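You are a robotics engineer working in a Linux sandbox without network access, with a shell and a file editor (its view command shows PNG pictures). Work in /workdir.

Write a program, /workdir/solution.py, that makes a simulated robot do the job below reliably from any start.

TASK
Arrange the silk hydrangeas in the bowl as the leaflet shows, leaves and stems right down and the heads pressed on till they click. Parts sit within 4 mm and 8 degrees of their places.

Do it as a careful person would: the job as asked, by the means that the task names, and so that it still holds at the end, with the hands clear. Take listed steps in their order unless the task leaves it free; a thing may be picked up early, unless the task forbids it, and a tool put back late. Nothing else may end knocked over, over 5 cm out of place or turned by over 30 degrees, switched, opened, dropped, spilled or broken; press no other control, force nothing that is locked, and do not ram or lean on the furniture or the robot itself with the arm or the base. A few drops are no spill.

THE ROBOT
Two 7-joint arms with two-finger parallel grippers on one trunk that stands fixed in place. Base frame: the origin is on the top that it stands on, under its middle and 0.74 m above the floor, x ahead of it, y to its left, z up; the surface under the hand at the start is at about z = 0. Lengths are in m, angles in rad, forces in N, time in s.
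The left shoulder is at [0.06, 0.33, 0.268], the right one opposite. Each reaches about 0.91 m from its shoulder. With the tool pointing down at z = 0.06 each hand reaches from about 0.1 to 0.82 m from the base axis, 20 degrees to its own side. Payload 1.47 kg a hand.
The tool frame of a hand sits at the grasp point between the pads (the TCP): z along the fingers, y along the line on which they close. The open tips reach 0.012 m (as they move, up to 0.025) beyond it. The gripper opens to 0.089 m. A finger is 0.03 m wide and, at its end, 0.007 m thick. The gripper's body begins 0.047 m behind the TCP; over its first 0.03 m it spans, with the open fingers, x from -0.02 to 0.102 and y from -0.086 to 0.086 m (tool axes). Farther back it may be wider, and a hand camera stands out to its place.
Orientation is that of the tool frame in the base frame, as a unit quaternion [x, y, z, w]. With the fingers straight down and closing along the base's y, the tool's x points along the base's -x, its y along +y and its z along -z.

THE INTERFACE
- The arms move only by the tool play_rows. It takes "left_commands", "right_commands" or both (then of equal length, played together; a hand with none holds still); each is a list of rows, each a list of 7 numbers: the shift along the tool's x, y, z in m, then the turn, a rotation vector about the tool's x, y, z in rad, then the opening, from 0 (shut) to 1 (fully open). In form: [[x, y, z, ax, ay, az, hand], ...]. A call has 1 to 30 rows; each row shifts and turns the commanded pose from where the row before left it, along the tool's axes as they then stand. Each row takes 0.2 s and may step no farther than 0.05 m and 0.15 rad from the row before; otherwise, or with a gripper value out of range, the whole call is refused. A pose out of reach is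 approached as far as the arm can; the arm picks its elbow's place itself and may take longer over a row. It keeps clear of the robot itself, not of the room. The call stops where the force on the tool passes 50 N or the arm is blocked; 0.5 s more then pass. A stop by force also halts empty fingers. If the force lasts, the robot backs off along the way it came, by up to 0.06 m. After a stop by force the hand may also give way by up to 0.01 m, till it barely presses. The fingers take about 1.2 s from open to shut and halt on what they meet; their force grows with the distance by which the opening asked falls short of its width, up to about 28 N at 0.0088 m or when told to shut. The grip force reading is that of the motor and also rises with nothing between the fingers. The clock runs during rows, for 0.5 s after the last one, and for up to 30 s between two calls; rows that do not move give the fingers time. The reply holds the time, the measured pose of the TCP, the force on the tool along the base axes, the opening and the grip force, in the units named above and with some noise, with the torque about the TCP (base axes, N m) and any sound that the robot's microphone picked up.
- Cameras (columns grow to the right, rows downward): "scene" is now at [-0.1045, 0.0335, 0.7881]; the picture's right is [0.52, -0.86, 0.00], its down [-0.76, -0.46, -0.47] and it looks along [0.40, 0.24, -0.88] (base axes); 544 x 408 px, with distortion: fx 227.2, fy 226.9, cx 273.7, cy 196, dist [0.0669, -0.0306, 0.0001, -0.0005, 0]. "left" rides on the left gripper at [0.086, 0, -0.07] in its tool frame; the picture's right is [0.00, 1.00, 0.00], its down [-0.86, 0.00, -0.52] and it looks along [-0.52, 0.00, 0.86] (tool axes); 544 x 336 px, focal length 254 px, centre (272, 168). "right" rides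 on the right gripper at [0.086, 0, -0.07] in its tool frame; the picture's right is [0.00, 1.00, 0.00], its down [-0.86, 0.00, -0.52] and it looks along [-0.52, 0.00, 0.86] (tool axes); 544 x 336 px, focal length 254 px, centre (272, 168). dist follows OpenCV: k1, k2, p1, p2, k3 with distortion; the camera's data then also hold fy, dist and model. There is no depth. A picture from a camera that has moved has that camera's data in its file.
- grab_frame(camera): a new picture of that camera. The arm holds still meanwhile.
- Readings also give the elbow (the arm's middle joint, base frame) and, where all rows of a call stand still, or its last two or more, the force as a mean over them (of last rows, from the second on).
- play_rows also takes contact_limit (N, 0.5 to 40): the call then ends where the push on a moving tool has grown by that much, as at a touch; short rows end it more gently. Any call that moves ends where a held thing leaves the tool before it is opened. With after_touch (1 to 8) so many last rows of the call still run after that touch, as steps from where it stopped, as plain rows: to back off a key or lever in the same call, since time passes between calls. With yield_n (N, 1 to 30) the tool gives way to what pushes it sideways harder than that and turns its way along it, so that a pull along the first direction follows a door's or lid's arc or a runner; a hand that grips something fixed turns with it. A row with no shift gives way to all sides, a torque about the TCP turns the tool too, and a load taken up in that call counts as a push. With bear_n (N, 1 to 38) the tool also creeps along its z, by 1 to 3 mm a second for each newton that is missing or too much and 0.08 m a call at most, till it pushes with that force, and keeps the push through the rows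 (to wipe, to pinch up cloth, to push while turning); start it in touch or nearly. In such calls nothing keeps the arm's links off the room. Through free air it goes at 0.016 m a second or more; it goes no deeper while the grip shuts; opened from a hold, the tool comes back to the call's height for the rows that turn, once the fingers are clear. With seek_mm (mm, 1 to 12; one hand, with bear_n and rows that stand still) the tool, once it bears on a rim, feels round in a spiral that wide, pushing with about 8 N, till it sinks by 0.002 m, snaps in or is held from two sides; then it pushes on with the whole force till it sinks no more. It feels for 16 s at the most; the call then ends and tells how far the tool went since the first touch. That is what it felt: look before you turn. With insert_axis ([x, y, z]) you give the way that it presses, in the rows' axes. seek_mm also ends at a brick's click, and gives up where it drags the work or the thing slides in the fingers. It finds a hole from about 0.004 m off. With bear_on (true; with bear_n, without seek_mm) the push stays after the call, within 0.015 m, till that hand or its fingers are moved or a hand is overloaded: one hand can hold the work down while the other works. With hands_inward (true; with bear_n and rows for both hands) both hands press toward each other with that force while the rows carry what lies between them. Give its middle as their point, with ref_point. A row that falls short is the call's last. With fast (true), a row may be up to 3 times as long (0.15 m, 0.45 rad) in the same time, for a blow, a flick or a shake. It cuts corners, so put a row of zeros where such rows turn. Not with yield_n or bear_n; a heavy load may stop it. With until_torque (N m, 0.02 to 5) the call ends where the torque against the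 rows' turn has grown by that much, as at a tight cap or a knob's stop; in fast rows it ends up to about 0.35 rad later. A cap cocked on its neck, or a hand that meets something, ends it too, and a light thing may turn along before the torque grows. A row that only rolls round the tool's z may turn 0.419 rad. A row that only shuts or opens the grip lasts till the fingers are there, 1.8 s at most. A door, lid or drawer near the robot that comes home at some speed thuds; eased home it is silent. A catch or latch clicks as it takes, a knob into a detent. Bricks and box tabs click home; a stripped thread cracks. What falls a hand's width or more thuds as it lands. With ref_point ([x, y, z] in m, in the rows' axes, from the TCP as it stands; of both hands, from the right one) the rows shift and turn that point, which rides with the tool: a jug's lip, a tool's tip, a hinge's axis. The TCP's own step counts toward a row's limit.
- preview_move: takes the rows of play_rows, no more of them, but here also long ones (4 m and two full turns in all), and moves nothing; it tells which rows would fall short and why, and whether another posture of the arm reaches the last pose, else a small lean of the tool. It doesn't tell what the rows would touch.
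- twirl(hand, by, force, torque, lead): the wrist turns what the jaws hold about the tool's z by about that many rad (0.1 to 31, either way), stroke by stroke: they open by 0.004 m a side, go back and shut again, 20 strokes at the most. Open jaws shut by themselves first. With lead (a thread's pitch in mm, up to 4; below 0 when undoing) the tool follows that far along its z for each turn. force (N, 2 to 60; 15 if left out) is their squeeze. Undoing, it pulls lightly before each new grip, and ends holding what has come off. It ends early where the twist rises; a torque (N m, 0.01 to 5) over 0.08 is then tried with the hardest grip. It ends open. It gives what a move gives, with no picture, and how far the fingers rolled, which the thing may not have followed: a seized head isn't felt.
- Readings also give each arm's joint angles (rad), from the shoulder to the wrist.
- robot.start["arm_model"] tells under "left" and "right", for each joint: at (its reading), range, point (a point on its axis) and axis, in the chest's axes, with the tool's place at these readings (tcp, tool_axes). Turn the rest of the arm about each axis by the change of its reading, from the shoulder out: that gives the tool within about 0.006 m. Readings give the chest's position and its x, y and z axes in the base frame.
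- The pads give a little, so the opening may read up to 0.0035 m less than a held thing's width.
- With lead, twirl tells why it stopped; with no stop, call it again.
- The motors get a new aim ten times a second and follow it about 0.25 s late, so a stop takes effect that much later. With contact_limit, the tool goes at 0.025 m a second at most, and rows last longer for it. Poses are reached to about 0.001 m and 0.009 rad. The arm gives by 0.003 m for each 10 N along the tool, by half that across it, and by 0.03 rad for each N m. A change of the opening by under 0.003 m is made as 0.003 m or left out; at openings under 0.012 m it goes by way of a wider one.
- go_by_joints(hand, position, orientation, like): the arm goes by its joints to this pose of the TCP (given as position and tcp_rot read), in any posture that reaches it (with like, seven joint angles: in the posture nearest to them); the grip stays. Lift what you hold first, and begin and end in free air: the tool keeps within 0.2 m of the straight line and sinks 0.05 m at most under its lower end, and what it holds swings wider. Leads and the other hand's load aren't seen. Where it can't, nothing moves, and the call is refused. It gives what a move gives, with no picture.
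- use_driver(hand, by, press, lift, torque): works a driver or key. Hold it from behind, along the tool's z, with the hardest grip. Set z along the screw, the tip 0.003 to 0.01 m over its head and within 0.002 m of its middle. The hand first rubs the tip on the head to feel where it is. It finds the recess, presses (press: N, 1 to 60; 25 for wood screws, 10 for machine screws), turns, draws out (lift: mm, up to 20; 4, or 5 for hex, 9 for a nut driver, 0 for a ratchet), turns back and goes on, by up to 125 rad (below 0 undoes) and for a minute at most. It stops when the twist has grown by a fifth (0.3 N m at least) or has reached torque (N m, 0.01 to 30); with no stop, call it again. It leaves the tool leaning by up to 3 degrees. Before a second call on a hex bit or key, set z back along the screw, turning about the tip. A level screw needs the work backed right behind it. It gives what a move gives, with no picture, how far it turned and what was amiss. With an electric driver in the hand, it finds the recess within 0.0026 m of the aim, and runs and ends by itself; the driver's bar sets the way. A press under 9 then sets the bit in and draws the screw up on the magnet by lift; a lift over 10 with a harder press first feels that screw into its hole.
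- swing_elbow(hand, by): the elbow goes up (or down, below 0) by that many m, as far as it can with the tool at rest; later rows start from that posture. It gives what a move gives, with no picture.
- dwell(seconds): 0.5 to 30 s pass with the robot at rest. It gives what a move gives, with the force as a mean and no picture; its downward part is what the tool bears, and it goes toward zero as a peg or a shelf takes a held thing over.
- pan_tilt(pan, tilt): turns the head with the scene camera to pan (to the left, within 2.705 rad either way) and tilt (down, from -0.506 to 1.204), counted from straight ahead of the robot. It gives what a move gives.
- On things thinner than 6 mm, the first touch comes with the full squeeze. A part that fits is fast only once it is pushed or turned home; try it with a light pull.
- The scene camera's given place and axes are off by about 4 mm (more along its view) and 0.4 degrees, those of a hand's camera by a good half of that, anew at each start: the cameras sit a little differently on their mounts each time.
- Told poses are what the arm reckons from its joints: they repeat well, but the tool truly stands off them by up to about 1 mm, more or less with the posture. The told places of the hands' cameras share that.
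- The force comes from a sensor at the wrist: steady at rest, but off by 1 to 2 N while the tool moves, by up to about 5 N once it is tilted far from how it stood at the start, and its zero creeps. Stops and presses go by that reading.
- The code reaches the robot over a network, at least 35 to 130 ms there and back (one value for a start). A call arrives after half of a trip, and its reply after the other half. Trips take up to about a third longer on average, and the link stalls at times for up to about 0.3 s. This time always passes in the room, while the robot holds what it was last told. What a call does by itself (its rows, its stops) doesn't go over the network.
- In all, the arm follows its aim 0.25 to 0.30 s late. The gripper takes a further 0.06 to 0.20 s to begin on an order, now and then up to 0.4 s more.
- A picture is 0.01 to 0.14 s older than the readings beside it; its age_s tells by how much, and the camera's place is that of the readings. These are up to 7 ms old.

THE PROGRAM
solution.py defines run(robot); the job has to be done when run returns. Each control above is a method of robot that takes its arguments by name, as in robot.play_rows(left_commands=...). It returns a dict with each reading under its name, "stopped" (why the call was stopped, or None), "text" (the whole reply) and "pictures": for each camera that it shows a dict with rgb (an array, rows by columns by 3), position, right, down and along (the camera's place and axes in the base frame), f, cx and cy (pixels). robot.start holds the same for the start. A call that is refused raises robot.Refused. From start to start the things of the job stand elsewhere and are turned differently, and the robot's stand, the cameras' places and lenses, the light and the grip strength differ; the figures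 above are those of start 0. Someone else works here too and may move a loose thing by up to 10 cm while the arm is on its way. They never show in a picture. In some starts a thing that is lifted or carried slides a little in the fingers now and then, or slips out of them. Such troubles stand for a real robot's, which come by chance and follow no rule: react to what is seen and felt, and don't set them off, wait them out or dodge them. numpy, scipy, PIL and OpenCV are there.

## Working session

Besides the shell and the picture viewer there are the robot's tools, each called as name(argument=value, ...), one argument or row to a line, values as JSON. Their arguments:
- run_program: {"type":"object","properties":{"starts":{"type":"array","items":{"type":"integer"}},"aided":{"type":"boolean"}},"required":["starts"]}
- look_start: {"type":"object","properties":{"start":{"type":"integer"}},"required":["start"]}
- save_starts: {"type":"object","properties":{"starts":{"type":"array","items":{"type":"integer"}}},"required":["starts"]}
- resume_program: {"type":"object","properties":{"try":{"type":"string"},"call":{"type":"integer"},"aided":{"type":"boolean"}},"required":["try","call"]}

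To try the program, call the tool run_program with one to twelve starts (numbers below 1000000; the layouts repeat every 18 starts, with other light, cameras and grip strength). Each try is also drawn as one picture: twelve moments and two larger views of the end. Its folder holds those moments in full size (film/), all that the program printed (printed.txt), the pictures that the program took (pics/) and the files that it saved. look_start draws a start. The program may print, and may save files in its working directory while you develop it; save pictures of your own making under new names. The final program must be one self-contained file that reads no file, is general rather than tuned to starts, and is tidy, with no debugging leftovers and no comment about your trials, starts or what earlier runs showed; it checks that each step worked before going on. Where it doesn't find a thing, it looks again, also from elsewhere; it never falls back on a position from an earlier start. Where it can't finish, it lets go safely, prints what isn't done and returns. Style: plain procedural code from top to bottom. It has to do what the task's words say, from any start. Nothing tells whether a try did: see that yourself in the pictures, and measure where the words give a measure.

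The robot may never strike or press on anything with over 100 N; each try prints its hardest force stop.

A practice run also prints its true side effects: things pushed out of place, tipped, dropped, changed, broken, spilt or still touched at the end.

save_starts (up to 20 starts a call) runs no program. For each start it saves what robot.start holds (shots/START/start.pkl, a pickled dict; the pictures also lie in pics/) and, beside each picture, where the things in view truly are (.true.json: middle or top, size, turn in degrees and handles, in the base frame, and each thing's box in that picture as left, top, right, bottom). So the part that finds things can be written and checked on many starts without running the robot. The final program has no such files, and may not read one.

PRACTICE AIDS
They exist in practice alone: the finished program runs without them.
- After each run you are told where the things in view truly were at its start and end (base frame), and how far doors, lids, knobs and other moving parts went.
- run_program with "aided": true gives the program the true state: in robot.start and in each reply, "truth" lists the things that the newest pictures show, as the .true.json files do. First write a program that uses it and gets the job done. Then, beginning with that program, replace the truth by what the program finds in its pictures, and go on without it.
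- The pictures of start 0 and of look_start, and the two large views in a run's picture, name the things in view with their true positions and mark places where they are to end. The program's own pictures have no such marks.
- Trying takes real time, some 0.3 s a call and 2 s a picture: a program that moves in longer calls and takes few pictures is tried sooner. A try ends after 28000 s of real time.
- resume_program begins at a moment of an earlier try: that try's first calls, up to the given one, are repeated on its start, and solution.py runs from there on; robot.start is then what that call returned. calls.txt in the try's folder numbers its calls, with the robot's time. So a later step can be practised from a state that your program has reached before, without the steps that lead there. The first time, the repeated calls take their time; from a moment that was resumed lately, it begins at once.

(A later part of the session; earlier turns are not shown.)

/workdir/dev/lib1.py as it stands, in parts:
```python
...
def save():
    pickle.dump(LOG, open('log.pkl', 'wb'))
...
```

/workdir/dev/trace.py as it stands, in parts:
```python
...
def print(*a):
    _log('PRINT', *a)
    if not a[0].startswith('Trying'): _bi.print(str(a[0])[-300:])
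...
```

View /workdir/runs/026_start339/film.png

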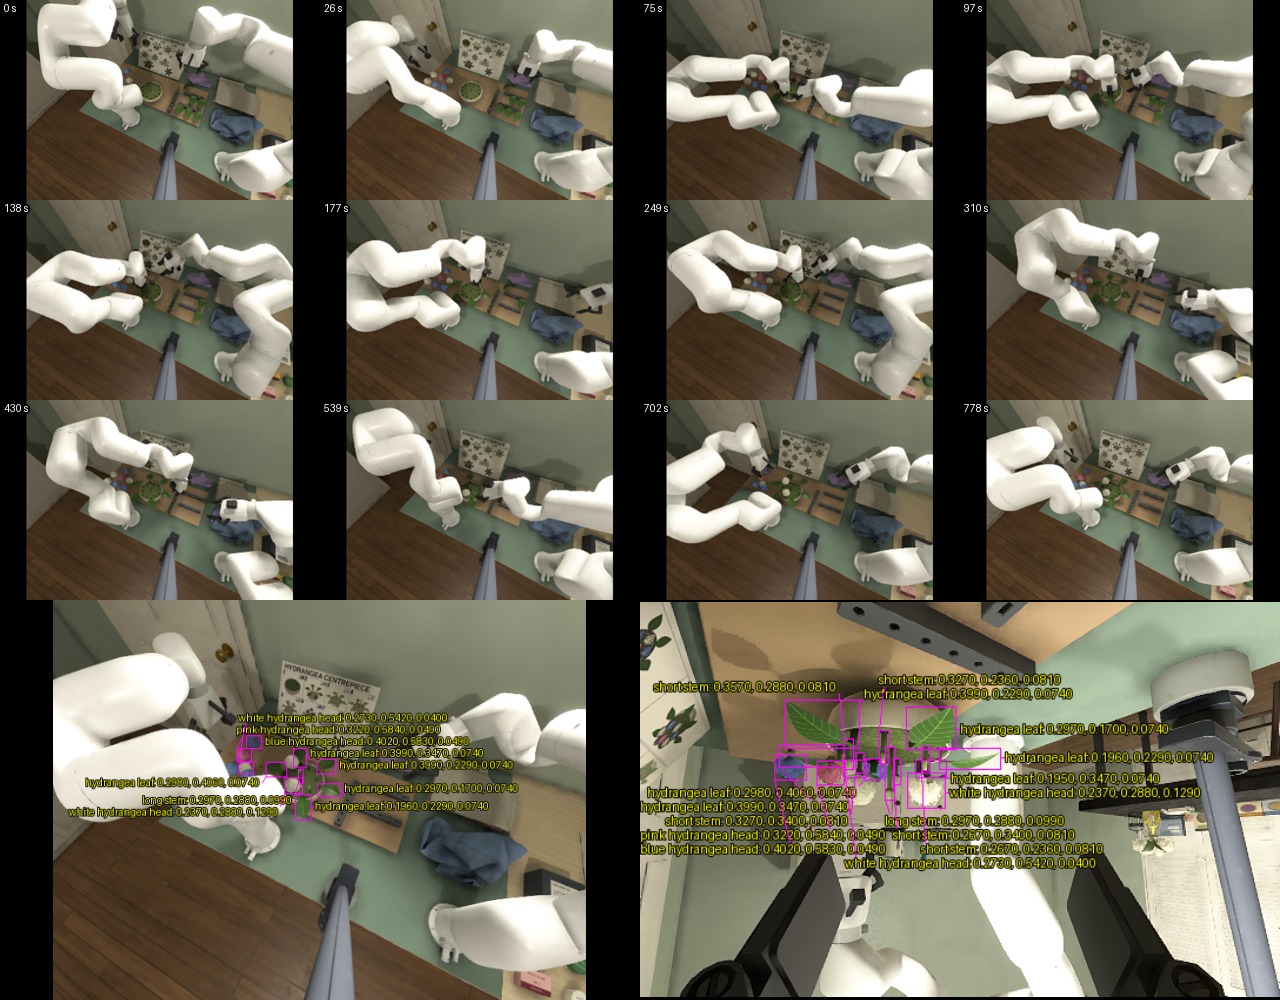

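```bash
cd /workdir; python3 - <<'E'
from PIL import Image
import glob
fs = sorted(glob.glob('runs/026_start339/pics/*_left.png'))[-4:]
print(fs)
W = Image.new('RGB', (1088*1, 672))
for i, f in enumerate(fs):
    W.paste(Image.open(f), ((i%2)*544, (i//2)*336))
W.save('dev/v.png')
E
cat src/c_vision.py | sed -n 1,200p
```

```text
['runs/026_start339/pics/595_left.png', 'runs/026_start339/pics/597_left.png', 'runs/026_start339/pics/599_left.png', 'runs/026_start339/pics/601_left.png']


# ---------------------------------------------------------------- vision
# A view is a hand camera's picture with the pose of its tool, the hands that may hide things in it, and its lens:
# what has been learnt of that camera (its mount, its arm's offset and its colour cast).

RAGGEDNESS = 1.6 * MM  # of a head's petals; its outline is matched in steps of this size instead of pixels
FOAM_CHROMA = np.array([-0.11, -0.52])
MOUNT = frame((0.0858, 0, -0.07)) @ turn('y', -31.12) @ turn('z', 90)


def camera(view):
    return view.lens.offset @ view.tool @ view.lens.mount


def project(view, points):
    local = apply(inverse(camera(view)), points)
    return view.f * local[..., :2] / np.maximum(local[..., 2:], 0.005) + view.centre


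def colours_at(view, pixels):
    """The picture's colours at these pixel positions; nan outside it."""
    grid = pixels.astype(np.float32).reshape(-1, pixels.shape[-2], 2)
    colours = cv2.remap(view.rgb, grid, None, cv2.INTER_LINEAR).astype(np.float32)
    colours[(abs(grid - view.centre) > view.centre - 1.5).any(-1)] = np.nan
    return colours.reshape(pixels.shape[:-1] + (3,))


def chroma(view, colours):
    """Log ratios red/green and blue/green."""
    return np.log((colours[..., ::2] + 4) / (colours[..., 1:2] + 4)) - view.lens.cast.astype(np.float32)


def likeness(view, colour, colours):
    """How much these colours are the named one: about 1 on the part and 0 beside it."""
    red, blue = np.moveaxis(chroma(view, colours), -1, 0)
    if colour == 'green':
        return np.interp(-1.5 * red - 0.85 * blue, (-0.1, 0.63, 0.85, 1.3), (-0.1, 0.63, 1.1, 1.45)).astype(np.float32)
    if colour == 'dark':
        return np.clip(1.5 - colours[..., 1] / 70, 0, 1)
    if colour == 'blue':
        return np.clip((blue - red) / 0.55, 0, 1)
    if colour == 'pink':
        return np.clip((red + 0.7 * blue) / 0.65, 0, 1)
    if colour == 'grey':
        return np.clip(1.5 - np.hypot(red, blue) / 0.16, 0, 1) * (colours[..., 1] < np.nanmedian(colours[..., 1]))
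    return np.clip(1.5 - np.hypot(red - 0.02, 0.6 * (blue + 0.1)) / 0.1, 0, 1) * np.clip(colours[..., 1] / 50 - 1, 0, 1)


def colour_map(view, colour):
    return likeness(view, colour, cv2.GaussianBlur(view.rgb.astype(np.float32), (0, 0), 0.6))


def hidden(view, points):
    """Which of these points lie behind a hand."""
    behind = np.zeros(len(points), bool)
    for pose, boxes in view.hands:
        eye, ends = apply(inverse(pose), camera(view)[:3, 3]), apply(inverse(pose), points)
        crossings = (boxes - eye) / (ends - eye + 1e-9)[:, None, None]
        enter, leave = crossings.min(2).max(-1), crossings.max(2).min(-1)
        behind |= ((enter < leave) & (enter > 0) & (enter < 1)).any(1)
    return behind


def find_edges(view, colour, edges, pose, reach):
    """Match an outline to steps of that colour up to reach pixels away.

    Returns the outline's points in view, their outward directions and places in the picture, and which had a match."""
    eye = apply(inverse(pose), camera(view)[:3, 3])
    facing = np.einsum('nkj,nj->nk', edges[:, 1:], edges[:, 0] - eye)
    outline = np.flatnonzero(facing[:, 0] * facing[:, 1] < 0)
    if colour != 'dark':
        outline = outline[~hidden(view, apply(pose, edges[outline, 0]))]
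    points, normals = edges[outline, 0], np.einsum('nk,nkj->nj', abs(facing[outline, ::-1]), edges[outline, 1:])
    outward = unit((normals @ pose[:3, :3].T @ camera(view)[:3, :3])[:, :2])
    pixels = project(view, apply(pose, points))
    if not len(points):
        return points, outward, pixels, np.zeros(0, bool)
    grain = 1 if colour in ('green', 'dark') else max(1, RAGGEDNESS * view.f / np.linalg.norm(eye))
    offsets = np.arange(-2 * reach - 6, 2 * reach + 7) / 2
    lines = pixels[:, None] + grain * offsets[:, None] * outward[:, None]
    along = grain * outward[:, None, ::-1] * (0.7, -0.7)
    colours = (colours_at(view, lines + along) + colours_at(view, lines - along)) / 2
    windows = np.lib.stride_tricks.sliding_window_view(likeness(view, colour, colours), 13, axis=1)
    inside, outside = windows[..., 2:5].mean(-1), windows[..., 8:11].mean(-1)
    strength = np.nan_to_num((inside - outside) * (inside > 0.35))
    rows, best = np.arange(len(points)), np.argmax(strength * (1 - 0.4 * abs(offsets[6:-6]) / reach), 1)
    colours = np.nan_to_num(colours[rows[:, None], best[:, None] + np.arange(1, 12)])
    inner, outer = colours[:, :2].mean(1), colours[:, -2:].mean(1)
    contrast = inner - outer
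    share = np.einsum('nkc,nc->nk', colours[:, 2:-2] - outer[:, None], contrast) / ((contrast ** 2).sum(1)[:, None] + 1)
    offset = offsets[best + 6] + (np.clip(share, 0, 1).sum(1) - 3.5) / 2
    found = (strength[rows, best] > 0.18) & (np.linalg.norm(contrast, axis=1) > 10)
    seen = np.isfinite(windows[:, 2 * reach, 6])
    return points[seen], outward[seen] / grain, (pixels + grain * offset[:, None] * outward)[seen], found[seen]


def misses(view, pose, points, outward, pixels):
    return ((project(view, apply(pose, points)) - pixels) * outward).sum(1)


def fit(pieces, pose, views, slack, about=None, reaches=(6, 4, 2, 2)):
    """Refine a pose until the pieces' outline lies on the edges in the views.

    slack is how far the pose may plausibly be off (mm, degrees), in its own axes or in those of the frame about.
    Returns the pose and its support: the share of the outline that has an edge under it."""
    prior = pose if about is None else about
    inside, pose, support = inverse(prior) @ pose, prior, 0.0
    pieces = [(colour, moved(inside, edges)) for colour, edges in pieces]
    firmness = np.diag(1 / np.r_[np.multiply(slack[:3], MM), np.radians(slack[3:])] ** 2)
    for reach in reaches:
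        slopes, errors, outline = [], [], 0
        for view, (colour, edges) in product(views, pieces):
            points, outward, pixels, found = find_edges(view, colour, edges, pose, reach)
            outline += len(points)
            points, outward, pixels = points[found], outward[found], pixels[found]
            to_camera = inverse(camera(view)) @ pose
            local = apply(to_camera, points)
            pull = np.c_[outward, -(outward * local[:, :2]).sum(1) / local[:, 2]] * view.f / local[:, 2:]
            pull = pull @ to_camera[:3, :3]
            slopes.append(np.c_[pull, np.cross(points, pull)])
            errors.append(misses(view, pose, points, outward, pixels))
        slopes, errors, step = np.vstack(slopes), np.concatenate(errors), np.zeros(6)
        for _ in range(5):
            weights = 0.5 / (1 + ((errors + slopes @ step) / (0.35 * reach)) ** 2) ** 2
            step = -np.linalg.solve(slopes.T * weights @ slopes + firmness,
                                    slopes.T @ (weights * errors) + firmness @ untwist(inverse(prior) @ pose))
        pose = pose @ twist(step)
        support = np.sum(abs(errors + slopes @ step) < 1.2) / (outline + 8)
    return pose @ inside, support


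def level_slice(view, image, corner, step, size):
    """The image laid on a level plane, as a grid indexed [x, y] that starts at corner."""
    local = inverse(camera(view))
    lens = np.array([[view.f, 0, view.centre[0]], [0, view.f, view.centre[1]], [0, 0, 1]])
    warp = lens @ np.c_[local[:3, 1] * step, local[:3, 0] * step, apply(local, corner)]
    return cv2.warpPerspective(image, warp, size[::-1], flags=cv2.INTER_LINEAR | cv2.WARP_INVERSE_MAP,
                               borderValue=np.nan)


def find_foam(views):
    """The most foam-like green disc on the table, and how well it matches."""
    step, corner = 4 * MM, np.array([0.0, -0.6, 0.0])
    disc = (np.hypot(*np.mgrid[-26:27, -26:27]) * step < FOAM_RADIUS).astype(np.float32)
    maps = [colour_map(view, 'green') for view in views]
    grain = (np.indices((200, 360)).sum(0) % 2 * 0.1).astype(np.float32)  # keeps blank areas from matching
    best = (0.0, None)
    for corner[2] in np.arange(0.04, 0.13, 0.004):
        slices = np.array([level_slice(view, image, corner, step, (200, 360)) for view, image in zip(views, maps)])
        mean = np.nansum(slices, 0) / np.maximum(np.isfinite(slices).sum(0), 1).astype(np.float32)
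        _, match, _, (column, row) = cv2.minMaxLoc(cv2.matchTemplate(mean + grain, disc, cv2.TM_CCOEFF_NORMED))
        if match > best[0]:
            best = (match, frame(corner + np.array([row + 26, column + 26, 0]) * step))
    return best[1], best[0]


def balance_colours(view, bowl):
    """Take the camera's colour cast from the foam."""
    pixels = project(view, apply(bowl, np.vstack([ring(60, radius, 0) for radius in (20, 30, 40)])))
    view.lens.cast = view.lens.cast + np.nanmedian(chroma(view, colours_at(view, pixels)), 0) - FOAM_CHROMA


def turn_to_holes(views, bowl):
    """Turn the bowl's pose, by 30 degrees at most, until its holes lie on the dark spots."""
    holes = np.vstack([apply(place, ring(4, 1.5, 0)) for place in SLOTS + HOLES[1:]])
    poses = [bowl @ turn('z', angle) for angle in range(-30, 30)]
    points = np.array([apply(pose, holes) for pose in poses])
    return poses[np.argmin(np.nansum([colours_at(view, project(view, points))[..., 1] for view in views], (0, 2)))]


def calibrate(views, bowl):
    """Fit the bowl's pose and the cameras' mounts together, to the holes and to each hand's own open fingers.

    The arm of the last view is taken as true. Returns the bowl's pose and the support of the fit."""
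    lenses = list({id(view.lens): view.lens for view in views}.values())
    usual = np.tile([2 * MM] * 3 + [0.004] * 3 + [0.6 * MM] * 3, len(lenses))
    usual[-3:] /= 100
    sightings = list(product(views, [('green', HOLE_EDGES), ('dark', finger_edges(FULL_OPENING))]))

    def unpack(x):
        for lens, error in zip(lenses, x[4:].reshape(-1, 9)):
            lens.mount, lens.offset = MOUNT @ twist(error[:6]), frame(error[6:])
        bowl = frame(x[:3]) @ turn('z', np.degrees(x[3]))
        return [bowl if colour == 'green' else view.lens.offset @ view.tool for view, (colour, _) in sightings]

    def residuals(x):
        errors = np.concatenate([misses(view, pose, *match)
                                 for (view, _), pose, match in zip(sightings, unpack(x), matches)])
        return np.r_[errors / (1 + (3 * errors / reach) ** 2) ** 0.35 * 0.5, x[4:] / usual]

    x = np.r_[bowl[:3, 3], np.radians(heading(bowl[:3, 0])), np.zeros(len(usual))]
    for reach in (10, 6, 3, 2):
        found = [find_edges(view, *piece, pose, reach) for (view, piece), pose in zip(sightings, unpack(x))]
        matches = [[column[match[3]] for column in match[:3]] for match in found]
        x = least_squares(residuals, x, x_scale=MM, max_nfev=12).x
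    return unpack(x)[0], np.sum(abs(residuals(x)) < 0.4) / (1 + sum(len(match[0]) for match in found))
```

View /workdir/dev/v.png

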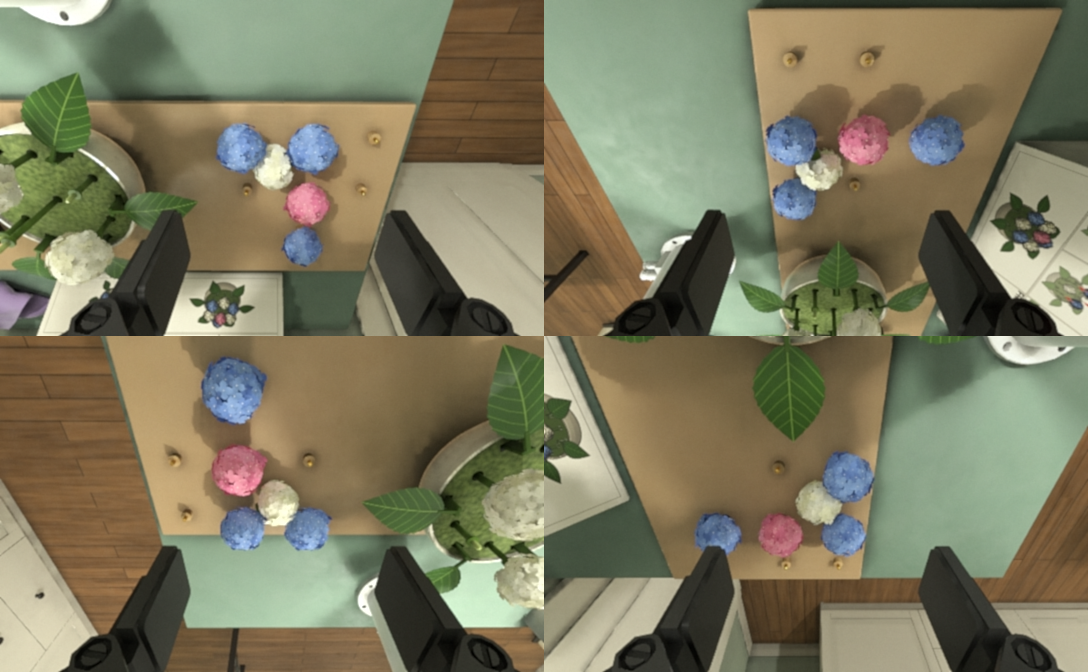

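```bash
cd /workdir; cat src/d_search.py src/e_arms.py; cat dev/x_drop.py; cat dev/base.py
```

```text
SURVEY_RADIUS = 0.22
RACK_HEIGHT = 0.036
SAFE_HEIGHT = 0.2  # nothing within reach of the work stands higher


def surface(part):
    return apply(part.pose, np.vstack([part.shape.core] + [edges[::2, 0] for _, edges in part.shape.pieces]))


def silhouette(view, points):
    """A mask of the picture that covers these points."""
    mask = np.zeros(view.rgb.shape[:2], np.uint8)
    if apply(inverse(camera(view)), points)[:, 2].min() > 0.005:
        hull = cv2.convexHull(project(view, points).round().astype(np.int32))
        cv2.polylines(cv2.fillConvexPoly(mask, hull, 1), [hull], True, 1, 4)
    return mask > 0


def masked_map(view, colour, bowl):
    """Where the picture has that colour, leaving out the paler foam; nan where a hand is in the way."""
    shares = colour_map(view, colour)
    if colour == 'green':
        foam = silhouette(view, apply(bowl, ring(24, FOAM_RADIUS / MM, 0)))
        shares[foam] = 2 * (shares[foam] - 0.55)
    shares = np.clip((shares - 0.3) / 0.3, 0, 1)
    for pose, boxes in view.hands:
        for box in boxes:
            shares[silhouette(view, apply(pose, corners(box)))] = np.nan
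    return shares


def explain(views, maps, part):
    """Take the pixels of a known part out of the maps; anything may lie behind it."""
    for view, shares in zip(views, maps):
        shares[silhouette(view, surface(part)) & (shares > 0.2)] = np.nan


def at_leaflet(bowl, points):
    """Which of these points lie in the space left to the leaflet, which leans on the wall behind the bowl."""
    x, y, z = np.transpose(points - bowl[:3, 3])
    return (x > 0.26 + 0.7 * z) & (abs(y - 0.06) < 0.24)


def carve(views, maps, bowl, centre):
    """A grid of voxels round centre; each one where a part can be holds the share of the maps that are set there."""
    corner, step, size = np.r_[np.subtract(centre[:2], SURVEY_RADIUS), 0.0], 2.5 * MM, (176, 176)
    layers = []
    for z in np.arange(0, SAFE_HEIGHT, step):
        slices = np.array([level_slice(view, shares, corner + (0, 0, z), step, size)
                           for view, shares in zip(views, maps)])
        layers.append((np.nansum(slices, 0) / np.maximum(np.isfinite(slices).sum(0), 2.5)).astype(np.float32))
    share = np.stack(layers, -1)
    cells = np.argwhere(share > 0.3)
    points = corner + cells * step
    in_foam = (np.linalg.norm(points - bowl[:3, 3], axis=1) < 0.9 * FOAM_RADIUS) & (points[:, 2] < bowl[2, 3] - 2 * MM)
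    share[tuple(cells[in_foam | at_leaflet(bowl, points)].T)] = 0
    return Record(share=share, corner=corner, step=step)


def find_racks(views, bowl, centre):
    """Points in the grey racks round centre: under where the views agree on grey at the height of their tops."""
    corner, step = np.r_[np.subtract(centre[:2], SURVEY_RADIUS), RACK_HEIGHT], 4 * MM
    maps = [np.where(colour_map(view, 'green') > 0.6, np.nan, masked_map(view, 'grey', bowl)) for view in views]
    slices = np.array([level_slice(view, shares, corner, step, (110, 110)) for view, shares in zip(views, maps)])
    grey = np.nansum(slices, 0) > 0.72 * np.maximum(np.isfinite(slices).sum(0), 2.5)
    cells = np.argwhere(binary_opening(grey, np.ones((2, 2))))
    return np.vstack([corner + np.c_[cells, np.full(len(cells), -depth)] * step for depth in (0, 2, 4)])


def filled(volume, points):
    cells = np.rint((points - volume.corner) / volume.step).astype(np.int32)
    inside = np.clip(cells, 0, np.array(volume.share.shape) - 1)
    return volume.share[inside[..., 0], inside[..., 1], inside[..., 2]] * (cells == inside).all(-1)


def empty_round(volume, part):
    cells = np.argwhere(volume.share > 0.3)
    taken = cKDTree(surface(part)).query(volume.corner + cells * volume.step, distance_upper_bound=7 * MM)[0] < 1
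    volume.share[tuple(cells[taken].T)] = 0


def best_poses(volume, shape, random):
    """Poses that put the shape's core in filled voxels and its halo in empty ones: many guesses, the best polished."""
    seeds = volume.corner + np.argwhere(volume.share > 0.6) * volume.step
    if not len(seeds):
        return []
    points = np.vstack([shape.core, shape.halo]) - shape.middle
    weights = np.r_[np.full(len(shape.core), 1 / len(shape.core)), np.full(len(shape.halo), -0.5 / len(shape.halo))]
    freedom = 0 if shape.kind == 'head' else 1

    def score(rotations, places):
        on_its_pin = (rotations[..., 2, 2] < -0.7) & (shape.kind == 'stem')
        return filled(volume, points @ rotations.swapaxes(-1, -2) + places[..., None, :]) @ weights - on_its_pin

    upright = (Rotation.from_rotvec(random.normal(0, 0.1, (4000, 3)))
               * Rotation.from_euler('z', random.uniform(0, 7, (4000, 1))))
    turns = np.vstack([upright.as_rotvec(), Rotation.from_quat(random.normal(size=(6000, 4))).as_rotvec()])
    rotations, places = Rotation.from_rotvec(freedom * turns).as_matrix(), random.choice(seeds, len(turns))
    scores = score(rotations, places)
    for count, spread in zip((250, 200, 150, 100, 80, 60, 50, 40), np.geomspace(1, 0.15, 8)):
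        keep = np.argsort(-scores)[:count]
        nudges = random.normal(0, spread, (count, 24, 6)) * (np.arange(24) > 0)[:, None]
        turns = Rotation.from_rotvec(0.2 * freedom * nudges[..., 3:].reshape(-1, 3)).as_matrix()
        rotations = turns.reshape(count, 24, 3, 3) @ rotations[keep, None]
        places = places[keep, None] + 5 * MM * nudges[..., :3]
        scores = score(rotations, places)
        best = (np.arange(count), np.argmax(scores, 1))
        rotations, places, scores = rotations[best], places[best], scores[best]
    poses, ends = [], np.array([(0, 0, 0), shape.middle])
    for index in np.argsort(-scores):
        pose = frame(places[index], rotations[index]) @ frame(-shape.middle)
        if scores[index] > 0.4 and all(abs(apply(pose, ends) - apply(other, ends)).max() > 8 * MM for other in poses):
            poses.append(pose)
    return poses[:4]


def turn_to_socket(pose, views):
    """A head's pose, turned about its middle if the views show its green socket well away from where it should be."""
    middle, ways = apply(pose, WHITE_HEAD.middle), unit(np.random.default_rng(0).normal(size=(1200, 3)))
    points, votes = middle - 23 * MM * ways, np.zeros(len(ways))
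    for view in views:
        in_sight = (ways @ unit(camera(view)[:3, 3] - middle) < 0.15) & ~hidden(view, points)
        votes += in_sight * np.nan_to_num(likeness(view, 'green', colours_at(view, project(view, points))) - 0.55)
    scores = np.array([votes[close].mean() for close in cKDTree(ways).query_ball_point(ways, 0.2)])
    way = ways[np.argmax(scores)]
    if scores.max() < 0.2 or scores[ways @ pose[:3, 2] > 0.97].max() > 0.6 * scores.max():
        return pose
    return pointed(pose, way, middle)


def refit(shape, pose, views, distance, angle):
    """Fit a part that lies free; a head goes by its ball, which has no turn to show."""
    angle = 0.1 if shape.kind == 'head' else angle
    return fit(shape.pieces[:1], pose, views, [distance] * 3 + [angle] * 3, pose @ frame(shape.middle))


def find_parts(views, shape, count, known, bowl, centre):
    """Up to count parts of this shape that the views agree on, besides the known ones."""
    if count < 1:
        return []
    colour = shape.pieces[0][0]
    maps = [masked_map(view, colour, bowl) for view in views]
    for part in known:
        if colour in dict(part.shape.pieces):
            explain(views, maps, part)
    random, found, rejected, volume = np.random.default_rng(0), [], [], carve(views, maps, bowl, centre)
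    while len(found) < count and len(rejected) < 8:
        poses = best_poses(volume, shape, random)
        if not poses:
            break
        pose, support = max((refit(shape, pose, views, 10, 15) for pose in poses), key=lambda result: result[1])
        part = Record(shape=shape, pose=pose, views=views)
        on_foam = np.linalg.norm(apply(pose, shape.middle) - bowl[:3, 3]) < FOAM_RADIUS
        if support > (0.38 if on_foam else 0.45) and filled(volume, apply(pose, shape.core)).mean() > 0.4:
            turned = turn_to_socket(pose, views) if shape.kind == 'head' else pose
            if lean(turned, pose[:3, 2]) > 60:  # a socket that is lower down does not show from above
                part.pose = refit(shape, turned, views, 3, 0)[0]
            found.append(part)
            explain(views, maps, part)
            volume = carve(views, maps, bowl, centre)
            for ghost in rejected:
                empty_round(volume, ghost)
        else:
            rejected.append(Record(shape=shape, pose=poses[0]))
            empty_round(volume, rejected[-1])
    return found


# ---------------------------------------------------------------- arms

OTHER = {'left': 'right', 'right': 'left'}
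SIDE = {'left': 1, 'right': -1}
WRIST, WRIST_LIMIT = (0, 0, -0.26), 0.665  # the wrist in the tool's axes, and how far toward the wall it may go

rig = Record()  # the robot, its last reply, and for each hand its commanded pose, opening, lens and load


class Trouble(Exception):
    """A step did not work out, and may be tried again."""


class Blocked(Trouble):
    """A hand could not get to where it was sent."""


class GiveUp(Exception):
    """The job cannot be finished."""


def connect(robot):
    rig.robot, rig.reply, rig.model = robot, robot.start, robot.start['arm_model']
    rig.aim = {hand: tool(hand) for hand in OTHER}
    rig.opening = {hand: FULL_OPENING for hand in OTHER}
    rig.lens = {hand: Record(mount=MOUNT, offset=np.eye(4), cast=np.zeros(2)) for hand in OTHER}
    rig.load = {hand: None for hand in OTHER}


def tool(hand):
    return frame(rig.reply[hand + '_position'], Rotation.from_quat(rig.reply[hand + '_tcp_rot']).as_matrix())


def width(hand):
    return rig.reply[hand + '_opening']


def arm_pose(hand, angles):
    """The tool's pose at these joint angles, and its Jacobian."""
    model, pose, axes, points = rig.model[hand], frame(rig.reply['chest position']), [], []
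    for axis, point, angle in zip(np.array(model['axis']), np.array(model['point']), angles - model['at']):
        axes.append(pose[:3, :3] @ axis)
        points.append(apply(pose, point))
        rotation = cv2.Rodrigues(axis * angle)[0]
        pose = pose @ frame(point - rotation @ point, rotation)
    pose = pose @ frame(model['tcp'], np.transpose(model['tool_axes']))
    return pose, np.c_[np.cross(axes, pose[:3, 3] - points), axes].T


def solve_arm(hand, target):
    """Easy joint angles that put the tool at target, or None. The wrist's range counts only in the last steps."""
    if apply(target, WRIST)[0] > WRIST_LIMIT:
        return None
    model = rig.model[hand]
    low, high = np.transpose(model['range']) + np.outer((1, -1), [0.02] * 6 + [0.12])
    azimuth = np.radians(heading(target[:3, 3] - model['point'][0]))
    angles = np.array([model['axis'][0][2] * azimuth, -0.4, 0, 2.4, 0, 1.1, 0])
    pose, jacobian = arm_pose(hand, angles)
    angles[6] = jacobian[3:, 6] @ pose[:3, 2] * np.radians(heading(pose[:3, :3].T @ target[:3, 0]))
    for count in range(24):
        pose, jacobian = arm_pose(hand, angles)
        error = np.r_[target[:3, 3] - pose[:3, 3], untwist(target @ inverse(pose))[3:]]
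        limited = (np.arange(7) < 6) | (count > 13)
        for _ in range(2):
            step = -angles * (0, 0, 0.3, 0, 0.1, 0, 0)
            step += jacobian.T @ np.linalg.solve(jacobian @ jacobian.T + 1e-4 * np.eye(6), error - jacobian @ step)
            jacobian = jacobian * ~(limited & ((angles >= high) & (step > 0) | (angles <= low) & (step < 0)))
        angles = angles + step / max(1, 2 * abs(step).max())
        angles = np.where(limited, np.clip(angles, low, high), (angles + np.pi) % (2 * np.pi) - np.pi)
    fits = np.linalg.norm(error[:3]) < 3 * MM and np.linalg.norm(error[3:]) < 0.02
    return angles if fits and angles[3] > 0.5 and abs(angles[1] * angles[2]) < 0.7 else None


def near(a, b, distance, angle):
    return all(np.less(gap(a, b), (distance, angle)))


def take_reply(reply):
    """Keep a move's reply, and notice if a part has slipped out of the fingers."""
    rig.reply = reply
    for hand, part in rig.load.items():
        told = f'({hand} hand): the held thing left' in reply['text']
        if part and (told or width(hand) < part.grasp.width - 5 * MM):
            rig.aim = {each: tool(each) for each in OTHER}
            lose(hand)


def lose(hand):
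    part, rig.load[hand] = rig.load[hand], None
    table.lost_at.append(tool(hand)[:3, 3])
    raise Trouble(f'the {part.shape.name} slipped out of the {hand} hand')


def play(hand, poses, step=0.048, **limits):
    """Move the tool through these poses along straight lines. Returns whether it got to the last one."""
    path = [rig.aim[hand]]
    for pose in poses:
        start, count = path[-1], int(np.ceil(max(np.divide(gap(path[-1], pose), (step, 8.3))) - 0.02))
        path += [between(start, pose, (index + 1) / count) for index in range(count)]
    rows = [untwist(inverse(a) @ b).tolist() + [rig.opening[hand] / FULL_OPENING] for a, b in zip(path, path[1:])]
    for first in range(0, len(rows), 30):
        take_reply(rig.robot.play_rows(**{hand + '_commands': rows[first:first + 30]}, **limits))
        aim = path[min(first + 30, len(rows))]
        if rig.reply['stopped'] or not near(aim, tool(hand), 3 * MM, 2):
            rig.aim[hand] = tool(hand)
            return False
        rig.aim[hand] = between(aim, tool(hand), 0.4)
    return True


def set_opening(hand, opening):
    """Open or shut the fingers where the hand is, and wait for them."""
    rig.opening[hand] = opening
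    rig.reply = rig.robot.play_rows(**{hand + '_commands': [[0, 0, 0, 0, 0, 0, opening / FULL_OPENING]]})


def open_wide(hand):
    if width(hand) < FULL_OPENING - 3 * MM:
        set_opening(hand, FULL_OPENING)


def headroom(hand, pose):
    """How far the hand and its load are, at this pose, above everything on the table."""
    points = np.vstack([corners(box) for box in hand_boxes(rig.opening[hand])])
    if rig.load[hand]:
        points = np.vstack([points, apply(inverse(rig.load[hand].hold), rig.load[hand].shape.core)])
    return apply(pose, points)[:, 2].min() - SAFE_HEIGHT


def raised(hand, pose):
    return shift(z=max(0, -headroom(hand, pose))) @ pose


def make_way(hand, target, room):
    """Move this hand out sideways if the other one needs the room to work at target."""
    lack = room - SIDE[hand] * (tool(hand)[1, 3] - target[1, 3])
    if lack > 0.02:
        above = raised(hand, rig.aim[hand])
        aside = shift(y=SIDE[hand] * lack) @ above
        if solve_arm(hand, aside) is None or not play(hand, [above, aside]):
            travel(hand, shift(0.35, aside[1, 3], 0.3) @ turn('z', 180) @ DOWN, room=0)


def swing(hand, target, goal):
    """Go by the joints to target, where they stand at goal, high enough to clear everything on the way."""
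    angles = np.array(rig.reply[hand + '_joint angles'])
    start = raised(hand, rig.aim[hand])
    if start[2, 3] - rig.aim[hand][2, 3] > 5 * MM:
        play(hand, [start])
        angles = np.array(rig.reply[hand + '_joint angles'])
    dip = -min(headroom(hand, arm_pose(hand, way)[0]) for way in np.linspace(angles, goal, 9))
    if dip > 0.012:
        play(hand, [shift(z=dip) @ start])
        target = shift(z=dip) @ target
    try:
        take_reply(rig.robot.go_by_joints(hand=hand, position=target[:3, 3].tolist(), like=goal.tolist(),
                                          orientation=Rotation.from_matrix(target[:3, :3]).as_quat().tolist()))
    except rig.robot.Refused:
        return False
    arrived = not rig.reply['stopped'] and near(target, tool(hand), 3 * MM, 2)
    rig.aim[hand] = between(target, tool(hand), 0.4 if arrived else 1)
    return arrived


def travel(hand, target, room=0.22):
    """Go to target over the top of everything, after the other hand has made so much room, or more if need be."""
    above = raised(hand, target)
    goal = solve_arm(hand, above)
    if goal is None:
        raise Blocked(f'the {hand} hand cannot reach that far')
    for attempt in range(4):
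        if room:
            make_way(OTHER[hand], target, room + 0.06 * attempt)
        if attempt == 2:
            home = frame((0.38, SIDE[hand] * 0.33, 0.35), rig.aim[hand][:3, :3])
            play(hand, [raised(hand, rig.aim[hand]), home, pointed(home, (0, 0, -1), home[:3, 3])])
        start = raised(hand, rig.aim[hand])
        roll = abs(goal[6] - rig.reply[hand + '_joint angles'][6])
        if near(tool(hand), target, 3 * MM, 2):
            return
        if attempt % 2 == 0 and roll < 2 and near(start, above, 1, 45):
            play(hand, [start, above, target])
        elif swing(hand, above, goal):
            play(hand, [target])
        if rig.reply['stopped'] or np.linalg.norm(rig.reply[hand + '_force']) > 12:
            play(hand, [between(tool(hand), start, min(1, 0.03 / (gap(tool(hand), start)[0] + MM)))])
            raise Trouble(f'the {hand} hand met something on its way')
        if near(tool(hand), target, 4 * MM, 2):
            return
    raise Blocked(f'the {hand} hand cannot get there')


def viewpoint(point, distance, bearing, pitch):
    """The tool's pose from which its camera looks at point along that bearing, pitched down by so many degrees."""
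    sight = frame(point) @ turn('z', bearing) @ turn('y', pitch + 90) @ turn('z', 90)
    return sight @ shift(z=-distance) @ inverse(MOUNT)


def view_of(picture, hand):
    axes = np.array([picture['right'], picture['down'], picture['along']]).T
    hands = [(rig.lens[each].offset @ tool(each), hand_boxes(width(each))[:8 if each == hand else None])
             for each in OTHER]
    return Record(rgb=picture['rgb'], f=picture['f'], centre=np.array([picture['cx'], picture['cy']]), hands=hands,
                  lens=rig.lens[hand], tool=frame(tool(hand)[:3, 3], axes @ MOUNT[:3, :3].T))


def look(hand):
    return view_of(rig.robot.grab_frame(camera=hand)['pictures'][hand], hand)

_TMAX = 1500
_inspect = inspect
_D = Record(rng=None, count={'leaf': 0, 'stem': 0, 'head': 0}, seen=[])
def inspect(hand, pose, sides):
    part = rig.load[hand]; kind = part.shape.kind
    if _D.rng is None:
        _D.rng = np.random.default_rng(int(rig.robot.start['pictures']['left']['rgb'].sum()))
        _D.plan = {'leaf': _D.rng.choice(6, 1, replace=False), 'stem': _D.rng.choice(7, 2, replace=False), 'head': _D.rng.choice(7, 1, replace=False)}
    index = sum(s.filled for s in table.seats if s.shape.kind == kind)
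    if index in _D.plan[kind] and (kind, index) not in _D.seen:
        _D.seen.append((kind, index))
        share = _D.rng.choice([0, 0.2, 0.45, 0.7, 1, 1])
        start, end = rig.aim[hand], raised(hand, pose)
        if share == 1: travel(hand, pose)
        elif share:
            make_way(OTHER[hand], end, 0.25)
            play(hand, [frame(start[:3, 3] + share * (end - start)[:3, 3], start[:3, :3])])
        step = (rig.aim[hand][:3, :3].T @ unit((end - start)[:3, 3] * (1, 1, 0)) * (0.02 if 0 < share < 1 else 0)).tolist()
        wide = (width(hand) + 12 * MM) / FULL_OPENING
        _log('DROP', part.shape.name, index, share, tool(hand)[:3, 3] * 1000)
        rig.reply = rig.robot.play_rows(**{hand + '_commands': [step + [0, 0, 0, wide]] * 3})
        take_reply(rig.robot.play_rows(**{hand + '_commands': [[0] * 7]}))
        rig.aim[hand] = tool(hand)
    return _inspect(hand, pose, sides)
import pickle, sys, time, glob
for f in sorted(glob.glob('/workdir/src/[a-z]_*.py')): exec(compile(open(f).read(), f, 'exec'))
np.set_printoptions(precision=1, suppress=True, linewidth=170)
def stack(ims,cols):
    H=max(i.shape[0] for i in ims); W=max(i.shape[1] for i in ims)
    ims=[cv2.copyMakeBorder(i,0,H-i.shape[0]+3,0,W-i.shape[1]+3,0) for i in ims]
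    while len(ims)%cols: ims.append(np.zeros_like(ims[0]))
    return np.vstack([np.hstack(ims[i:i+cols]) for i in range(0,len(ims),cols)])
def draw(view, items, at=None, half=70, scale=3, reach=2, label=''):
    """items: (pieces, pose)"""
    if at is None: M=np.array([[-scale,0,scale*543],[0,-scale,scale*335]],float); size=(int(544*scale),int(336*scale))
    else:
        c=project(view,np.array(at)); M=np.array([[-scale,0,scale*(c[0]+half)],[0,-scale,scale*(c[1]+half)]],float); size=(int(2*half*scale),)*2
    im=cv2.warpAffine(view.rgb[...,::-1].copy(),M,size,flags=cv2.INTER_CUBIC)
    for pieces,pose in items:
      for colour,edges in pieces:
        pts,out,pix,found=find_edges(view,colour,edges,pose,reach)
        for a,b,f in zip(project(view,apply(pose,pts)),pix,found):
            a=M@np.r_[a,1]; b=M@np.r_[b,1]
            cv2.circle(im,tuple(np.round(a).astype(int)),1 if scale>1.6 else 0,(0,255,255) if f and np.hypot(*(a-b))<1.2*scale else (0,0,255),-1)
    cv2.putText(im,label,(2,14),0,0.5,(255,255,0))
    return im
def old(run):
    L=pickle.load(open(f'/workdir/runs/{run}/log.pkl','rb'))
    connect(Record(start=pickle.load(open('/workdir/shots/0/start.pkl','rb'))))
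    L=[l for l in L if l['cam']!='scene']
    for l in L: rig.reply=l['read']; l['view']=view_of(l['pic'],l['cam'])
    V=[l['view'] for l in L if l['tag']=='bowl']
    bowl,m=find_foam(V[:2])
    for v in (V[0],V[-1]): balance_colours(v,bowl)
    bowl=turn_to_holes(V,bowl)
    bowl,s=calibrate(V,bowl)
    return L,bowl,(m,s)
SHAPES={s.name:s for s in (LEAF,LONG_STEM,SHORT_STEM,WHITE_HEAD,BLUE_HEAD,PINK_HEAD)}
class Log(list):
    def view(self,n):
        l=self[n]; v=l['view']
        if not hasattr(v,'rgb'): v.rgb=cv2.imread(self.files[n])[...,::-1].copy()
        return v
    def at(self,n):
        l=self[n]; rig.reply=l['reply']; table.bowl=l['bowl']
        for m in self: rig.lens[m['hand']]=m['view'].lens
        rig.load={'left':None,'right':None}
        if l['load']:
            h,name,hold,g=l['load']; rig.load[h]=Record(shape=SHAPES[name],hold=hold,grasp=g)
        table.loose=[Record(shape=SHAPES[a],pose=p) for a,p in l['loose']]
        table.seats=sum(leaflet_stages(),[]); table.lost_at=[]
        for s in table.seats: s.filled=any(a==s.shape.name and np.allclose(pl,s.place) for a,pl,p in l['seated'])
        pass; table.failed_picks=[]; table.racks=l.get('racks',np.zeros((0,3)))
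        return self.view(n)
def load(run):
    L=Log(pickle.load(open(f'/workdir/runs/{run}/views.pkl','rb')))
    L.files=sorted((f for f in glob.glob(f'/workdir/runs/{run}/pics/*.png') if '/000_' not in f),key=lambda f:int(f.split('/')[-1].split('_')[0]))
    connect(Record(start=pickle.load(open('/workdir/shots/0/start.pkl','rb'))))
    return L
CEN={'leaf': (0.0447, 0, 0.0219), 'long stem': (0, 0, 0.0525), 'short stem': (0, 0, 0.0345)}
def truth_of(l,shape,pose):
    c=apply(pose,CEN.get(shape.name,(0,0,0.025)))
    T=[t for t in l['truth'] if 'centre' in t and t['name']!='leaflet' and all(w in t['name'] for w in shape.name.split())]
    if not T: return None,None
    t=min(T,key=lambda t:np.linalg.norm(t['centre']-c)); return (c-t['centre'])*1000,t
def dd(a,b):
    s=untwist(inverse(a)@b); return np.r_[s[:3]*1000,np.degrees(s[3:])]
```

```bash
cd /workdir; awk '$2>520 && $2<625' runs/026_start339/calls.txt | cut -c1-120 | tr '\n' ';'; echo; head -c 600 runs/026_start339/pics/595_left.json; echo; cat dev/u44.py; cat dev/x_leaf.py; grep -h "slipped out" runs/0{12,13,14,15,16,17,22,23}_*/out.txt 2>/dev/null | head -30
```

```text
363 520.6 s play_rows;364 523.7 s play_rows;365 525.6 s play_rows;366 525.6 s grab_frame;367 525.7 s grab_frame;368 527.2 s play_rows;369 528.0 s play_rows;370 530.0 s play_rows;371 532.0 s play_rows;372 533.6 s play_rows;373 534.8 s play_rows;374 536.0 s play_rows;375 536.0 s grab_frame;376 536.1 s grab_frame;377 538.8 s play_rows;378 538.9 s grab_frame;379 540.1 s play_rows;380 542.1 s play_rows;381 543.9 s play_rows;382 545.6 s play_rows;383 547.1 s play_rows;384 548.4 s play_rows;385 550.4 s play_rows;386 553.0 s go_by_joints;387 553.0 s grab_frame;388 555.5 s go_by_joints;389 555.6 s grab_frame;390 557.8 s go_by_joints;391 557.9 s grab_frame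;392 560.4 s go_by_joints;393 560.4 s grab_frame;394 566.2 s go_by_joints;395 567.5 s play_rows;396 567.6 s grab_frame;397 568.9 s play_rows;398 570.9 s play_rows;399 572.8 s play_rows;400 574.6 s play_rows;401 577.1 s go_by_joints;402 578.5 s play_rows;403 578.6 s grab_frame;404 580.6 s play_rows;405 580.6 s grab_frame;406 580.7 s grab_frame;407 582.2 s play_rows;408 583.0 s play_rows;409 585.0 s play_rows;410 585.8 s play_rows;411 586.5 s play_rows;412 588.4 s play_rows;413 589.2 s play_rows;414 590.4 s play_rows;415 591.7 s play_rows;416 591.8 s grab_frame;417 591.8 s grab_frame;418 594.8 s play_rows;419 596.6 s play_rows;420 599.8 s go_by_joints;421 599.8 s grab_frame;422 602.3 s go_by_joints;423 602.4 s grab_frame;424 604.6 s go_by_joints;425 604.6 s grab_frame;426 607.1 s go_by_joints;427 607.2 s grab_frame;428 609.5 s grab_frame;429 612.0 s go_by_joints;430 612.0 s grab_frame;431 614.2 s go_by_joints;432 614.3 s grab_frame;433 616.8 s go_by_joints;434 616.8 s grab_frame;435 619.0 s grab_frame;436 621.5 s go_by_joints;437 621.6 s grab_frame;438 623.8 s go_by_joints;439 623.8 s grab_frame;
{"position": [0.1079, 0.5419, 0.3023], "right": [-0.0012, 1.0, 0.0022], "down": [0.8461, -0.0002, 0.5331], "along": [0.5331, 0.0025, -0.8461], "f": 253.9, "cx": 272.0, "cy": 168.0, "age_s": 0.049}
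# replay of an untraced run: calibrate on its first pictures, then measure every seat in its last ones
exec(open('/workdir/dev/base.py').read())
import json
def replay(run):
    connect(Record(start=pickle.load(open('/workdir/shots/0/start.pkl','rb'))))
    files=sorted((f for f in glob.glob(f'/workdir/runs/{run}/pics/*.png') if '/000_' not in f),key=lambda f:int(f.split('/')[-1].split('_')[0]))
    def view(f, opening=FULL_OPENING):
        j=json.load(open(f[:-3]+'json')); hand=f.split('_')[-1][:-4]
        R=np.array([j['right'],j['down'],j['along']]).T@MOUNT[:3,:3].T
        t=frame(np.array(j['position'])-R@MOUNT[:3,3],R)
        return Record(rgb=cv2.imread(f)[...,::-1].copy(),f=j['f'],centre=np.array([j['cx'],j['cy']]),hands=[(t,hand_boxes(opening)[:8])],lens=rig.lens[hand],tool=t,hand=hand)
    left=[view(f) for f in files[1:4]]; right=[view(f) for f in files[4:6]]
    bowl,m=find_foam(right+left); balance_colours(right[0],bowl); balance_colours(left[0],bowl)
    table.bowl,s=calibrate(right+left,turn_to_holes(right+left,bowl))
    table.seats=sum(leaflet_stages(),[])
    for seat in table.seats: seat.filled=True
    return files, view
def off(seat, views):
    colour, edges = seat.shape.pieces[0]; goal = table.bowl @ seat.place
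    pose, s = fit([(colour, edges)], goal, views, [3]*3+[0.1]*3)
    return np.r_[(pose-goal)[:3,3]*1000, s*10]
if __name__=='__main__' and sys.argv[0].endswith('u44.py'):
  for run in sys.argv[1:]:
    files,view=replay(run); seat=table.seats[-1]
    after=[view(f,0.066) for f in files[-5:-3]]; last=[view(f) for f in files[-3:]]
    print(run[9:], table.bowl[:3,3]*1000, 'after', off(seat,after), 'own', off(seat,after[1:])[:2], 'round', off(seat,last), [off(seat,[v])[:2] for v in last])

_TMAX = 1100
_inspect = inspect
_D = Record(rng=None, seen=[])
def inspect(hand, pose, sides):
    part = rig.load[hand]; kind = part.shape.kind
    if _D.rng is None:
        _D.rng = np.random.default_rng(int(rig.robot.start['pictures']['left']['rgb'].sum()))
        _D.plan = _D.rng.choice(6, 4, replace=False)
    index = sum(s.filled for s in table.seats if s.shape.kind == kind)
    if kind == "leaf" and index in _D.plan and (kind, index) not in _D.seen:
        _D.seen.append((kind, index))
        share = _D.rng.choice([0, 0, 0.05, 0.1, 0.2, 0.3, 0.45, 0.7])
        start, end = rig.aim[hand], raised(hand, pose)
        if share:
            make_way(OTHER[hand], end, 0.25)
            play(hand, [frame(start[:3, 3] + share * (end - start)[:3, 3], start[:3, :3])])
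        step = (rig.aim[hand][:3, :3].T @ unit((end - start)[:3, 3] * (1, 1, 0)) * (0.02 if share > 0.15 else 0)).tolist()
        wide = (width(hand) + 12 * MM) / FULL_OPENING
        _log('DROP', part.shape.name, index, share, tool(hand)[:3, 3] * 1000)
        rig.reply = rig.robot.play_rows(**{hand + '_commands': [step + [0, 0, 0, wide]] * 3})
        take_reply(rig.robot.play_rows(**{hand + '_commands': [[0] * 7]}))
        rig.aim[hand] = tool(hand)
    return _inspect(hand, pose, sides)
_fill = fill
def fill(seats):
    _fill(seats)
    table.seats = seats
    raise GiveUp('leaves done')
 473.4 PRINT Trying again: the white head slipped out of the left hand.
 548.3 PRINT Trying again: the white head slipped out of the left hand.
 900.7 PRINT Trying again: the white head slipped out of the left hand.
 152.1 PRINT Trying again: the leaf slipped out of the left hand.
 276.8 PRINT Trying again: the leaf slipped out of the left hand.
 578.7 PRINT Trying again: the leaf slipped out of the right hand.
 115.5 PRINT Trying again: the leaf slipped out of the left hand.
 225.9 PRINT Trying again: the leaf slipped out of the right hand.
```

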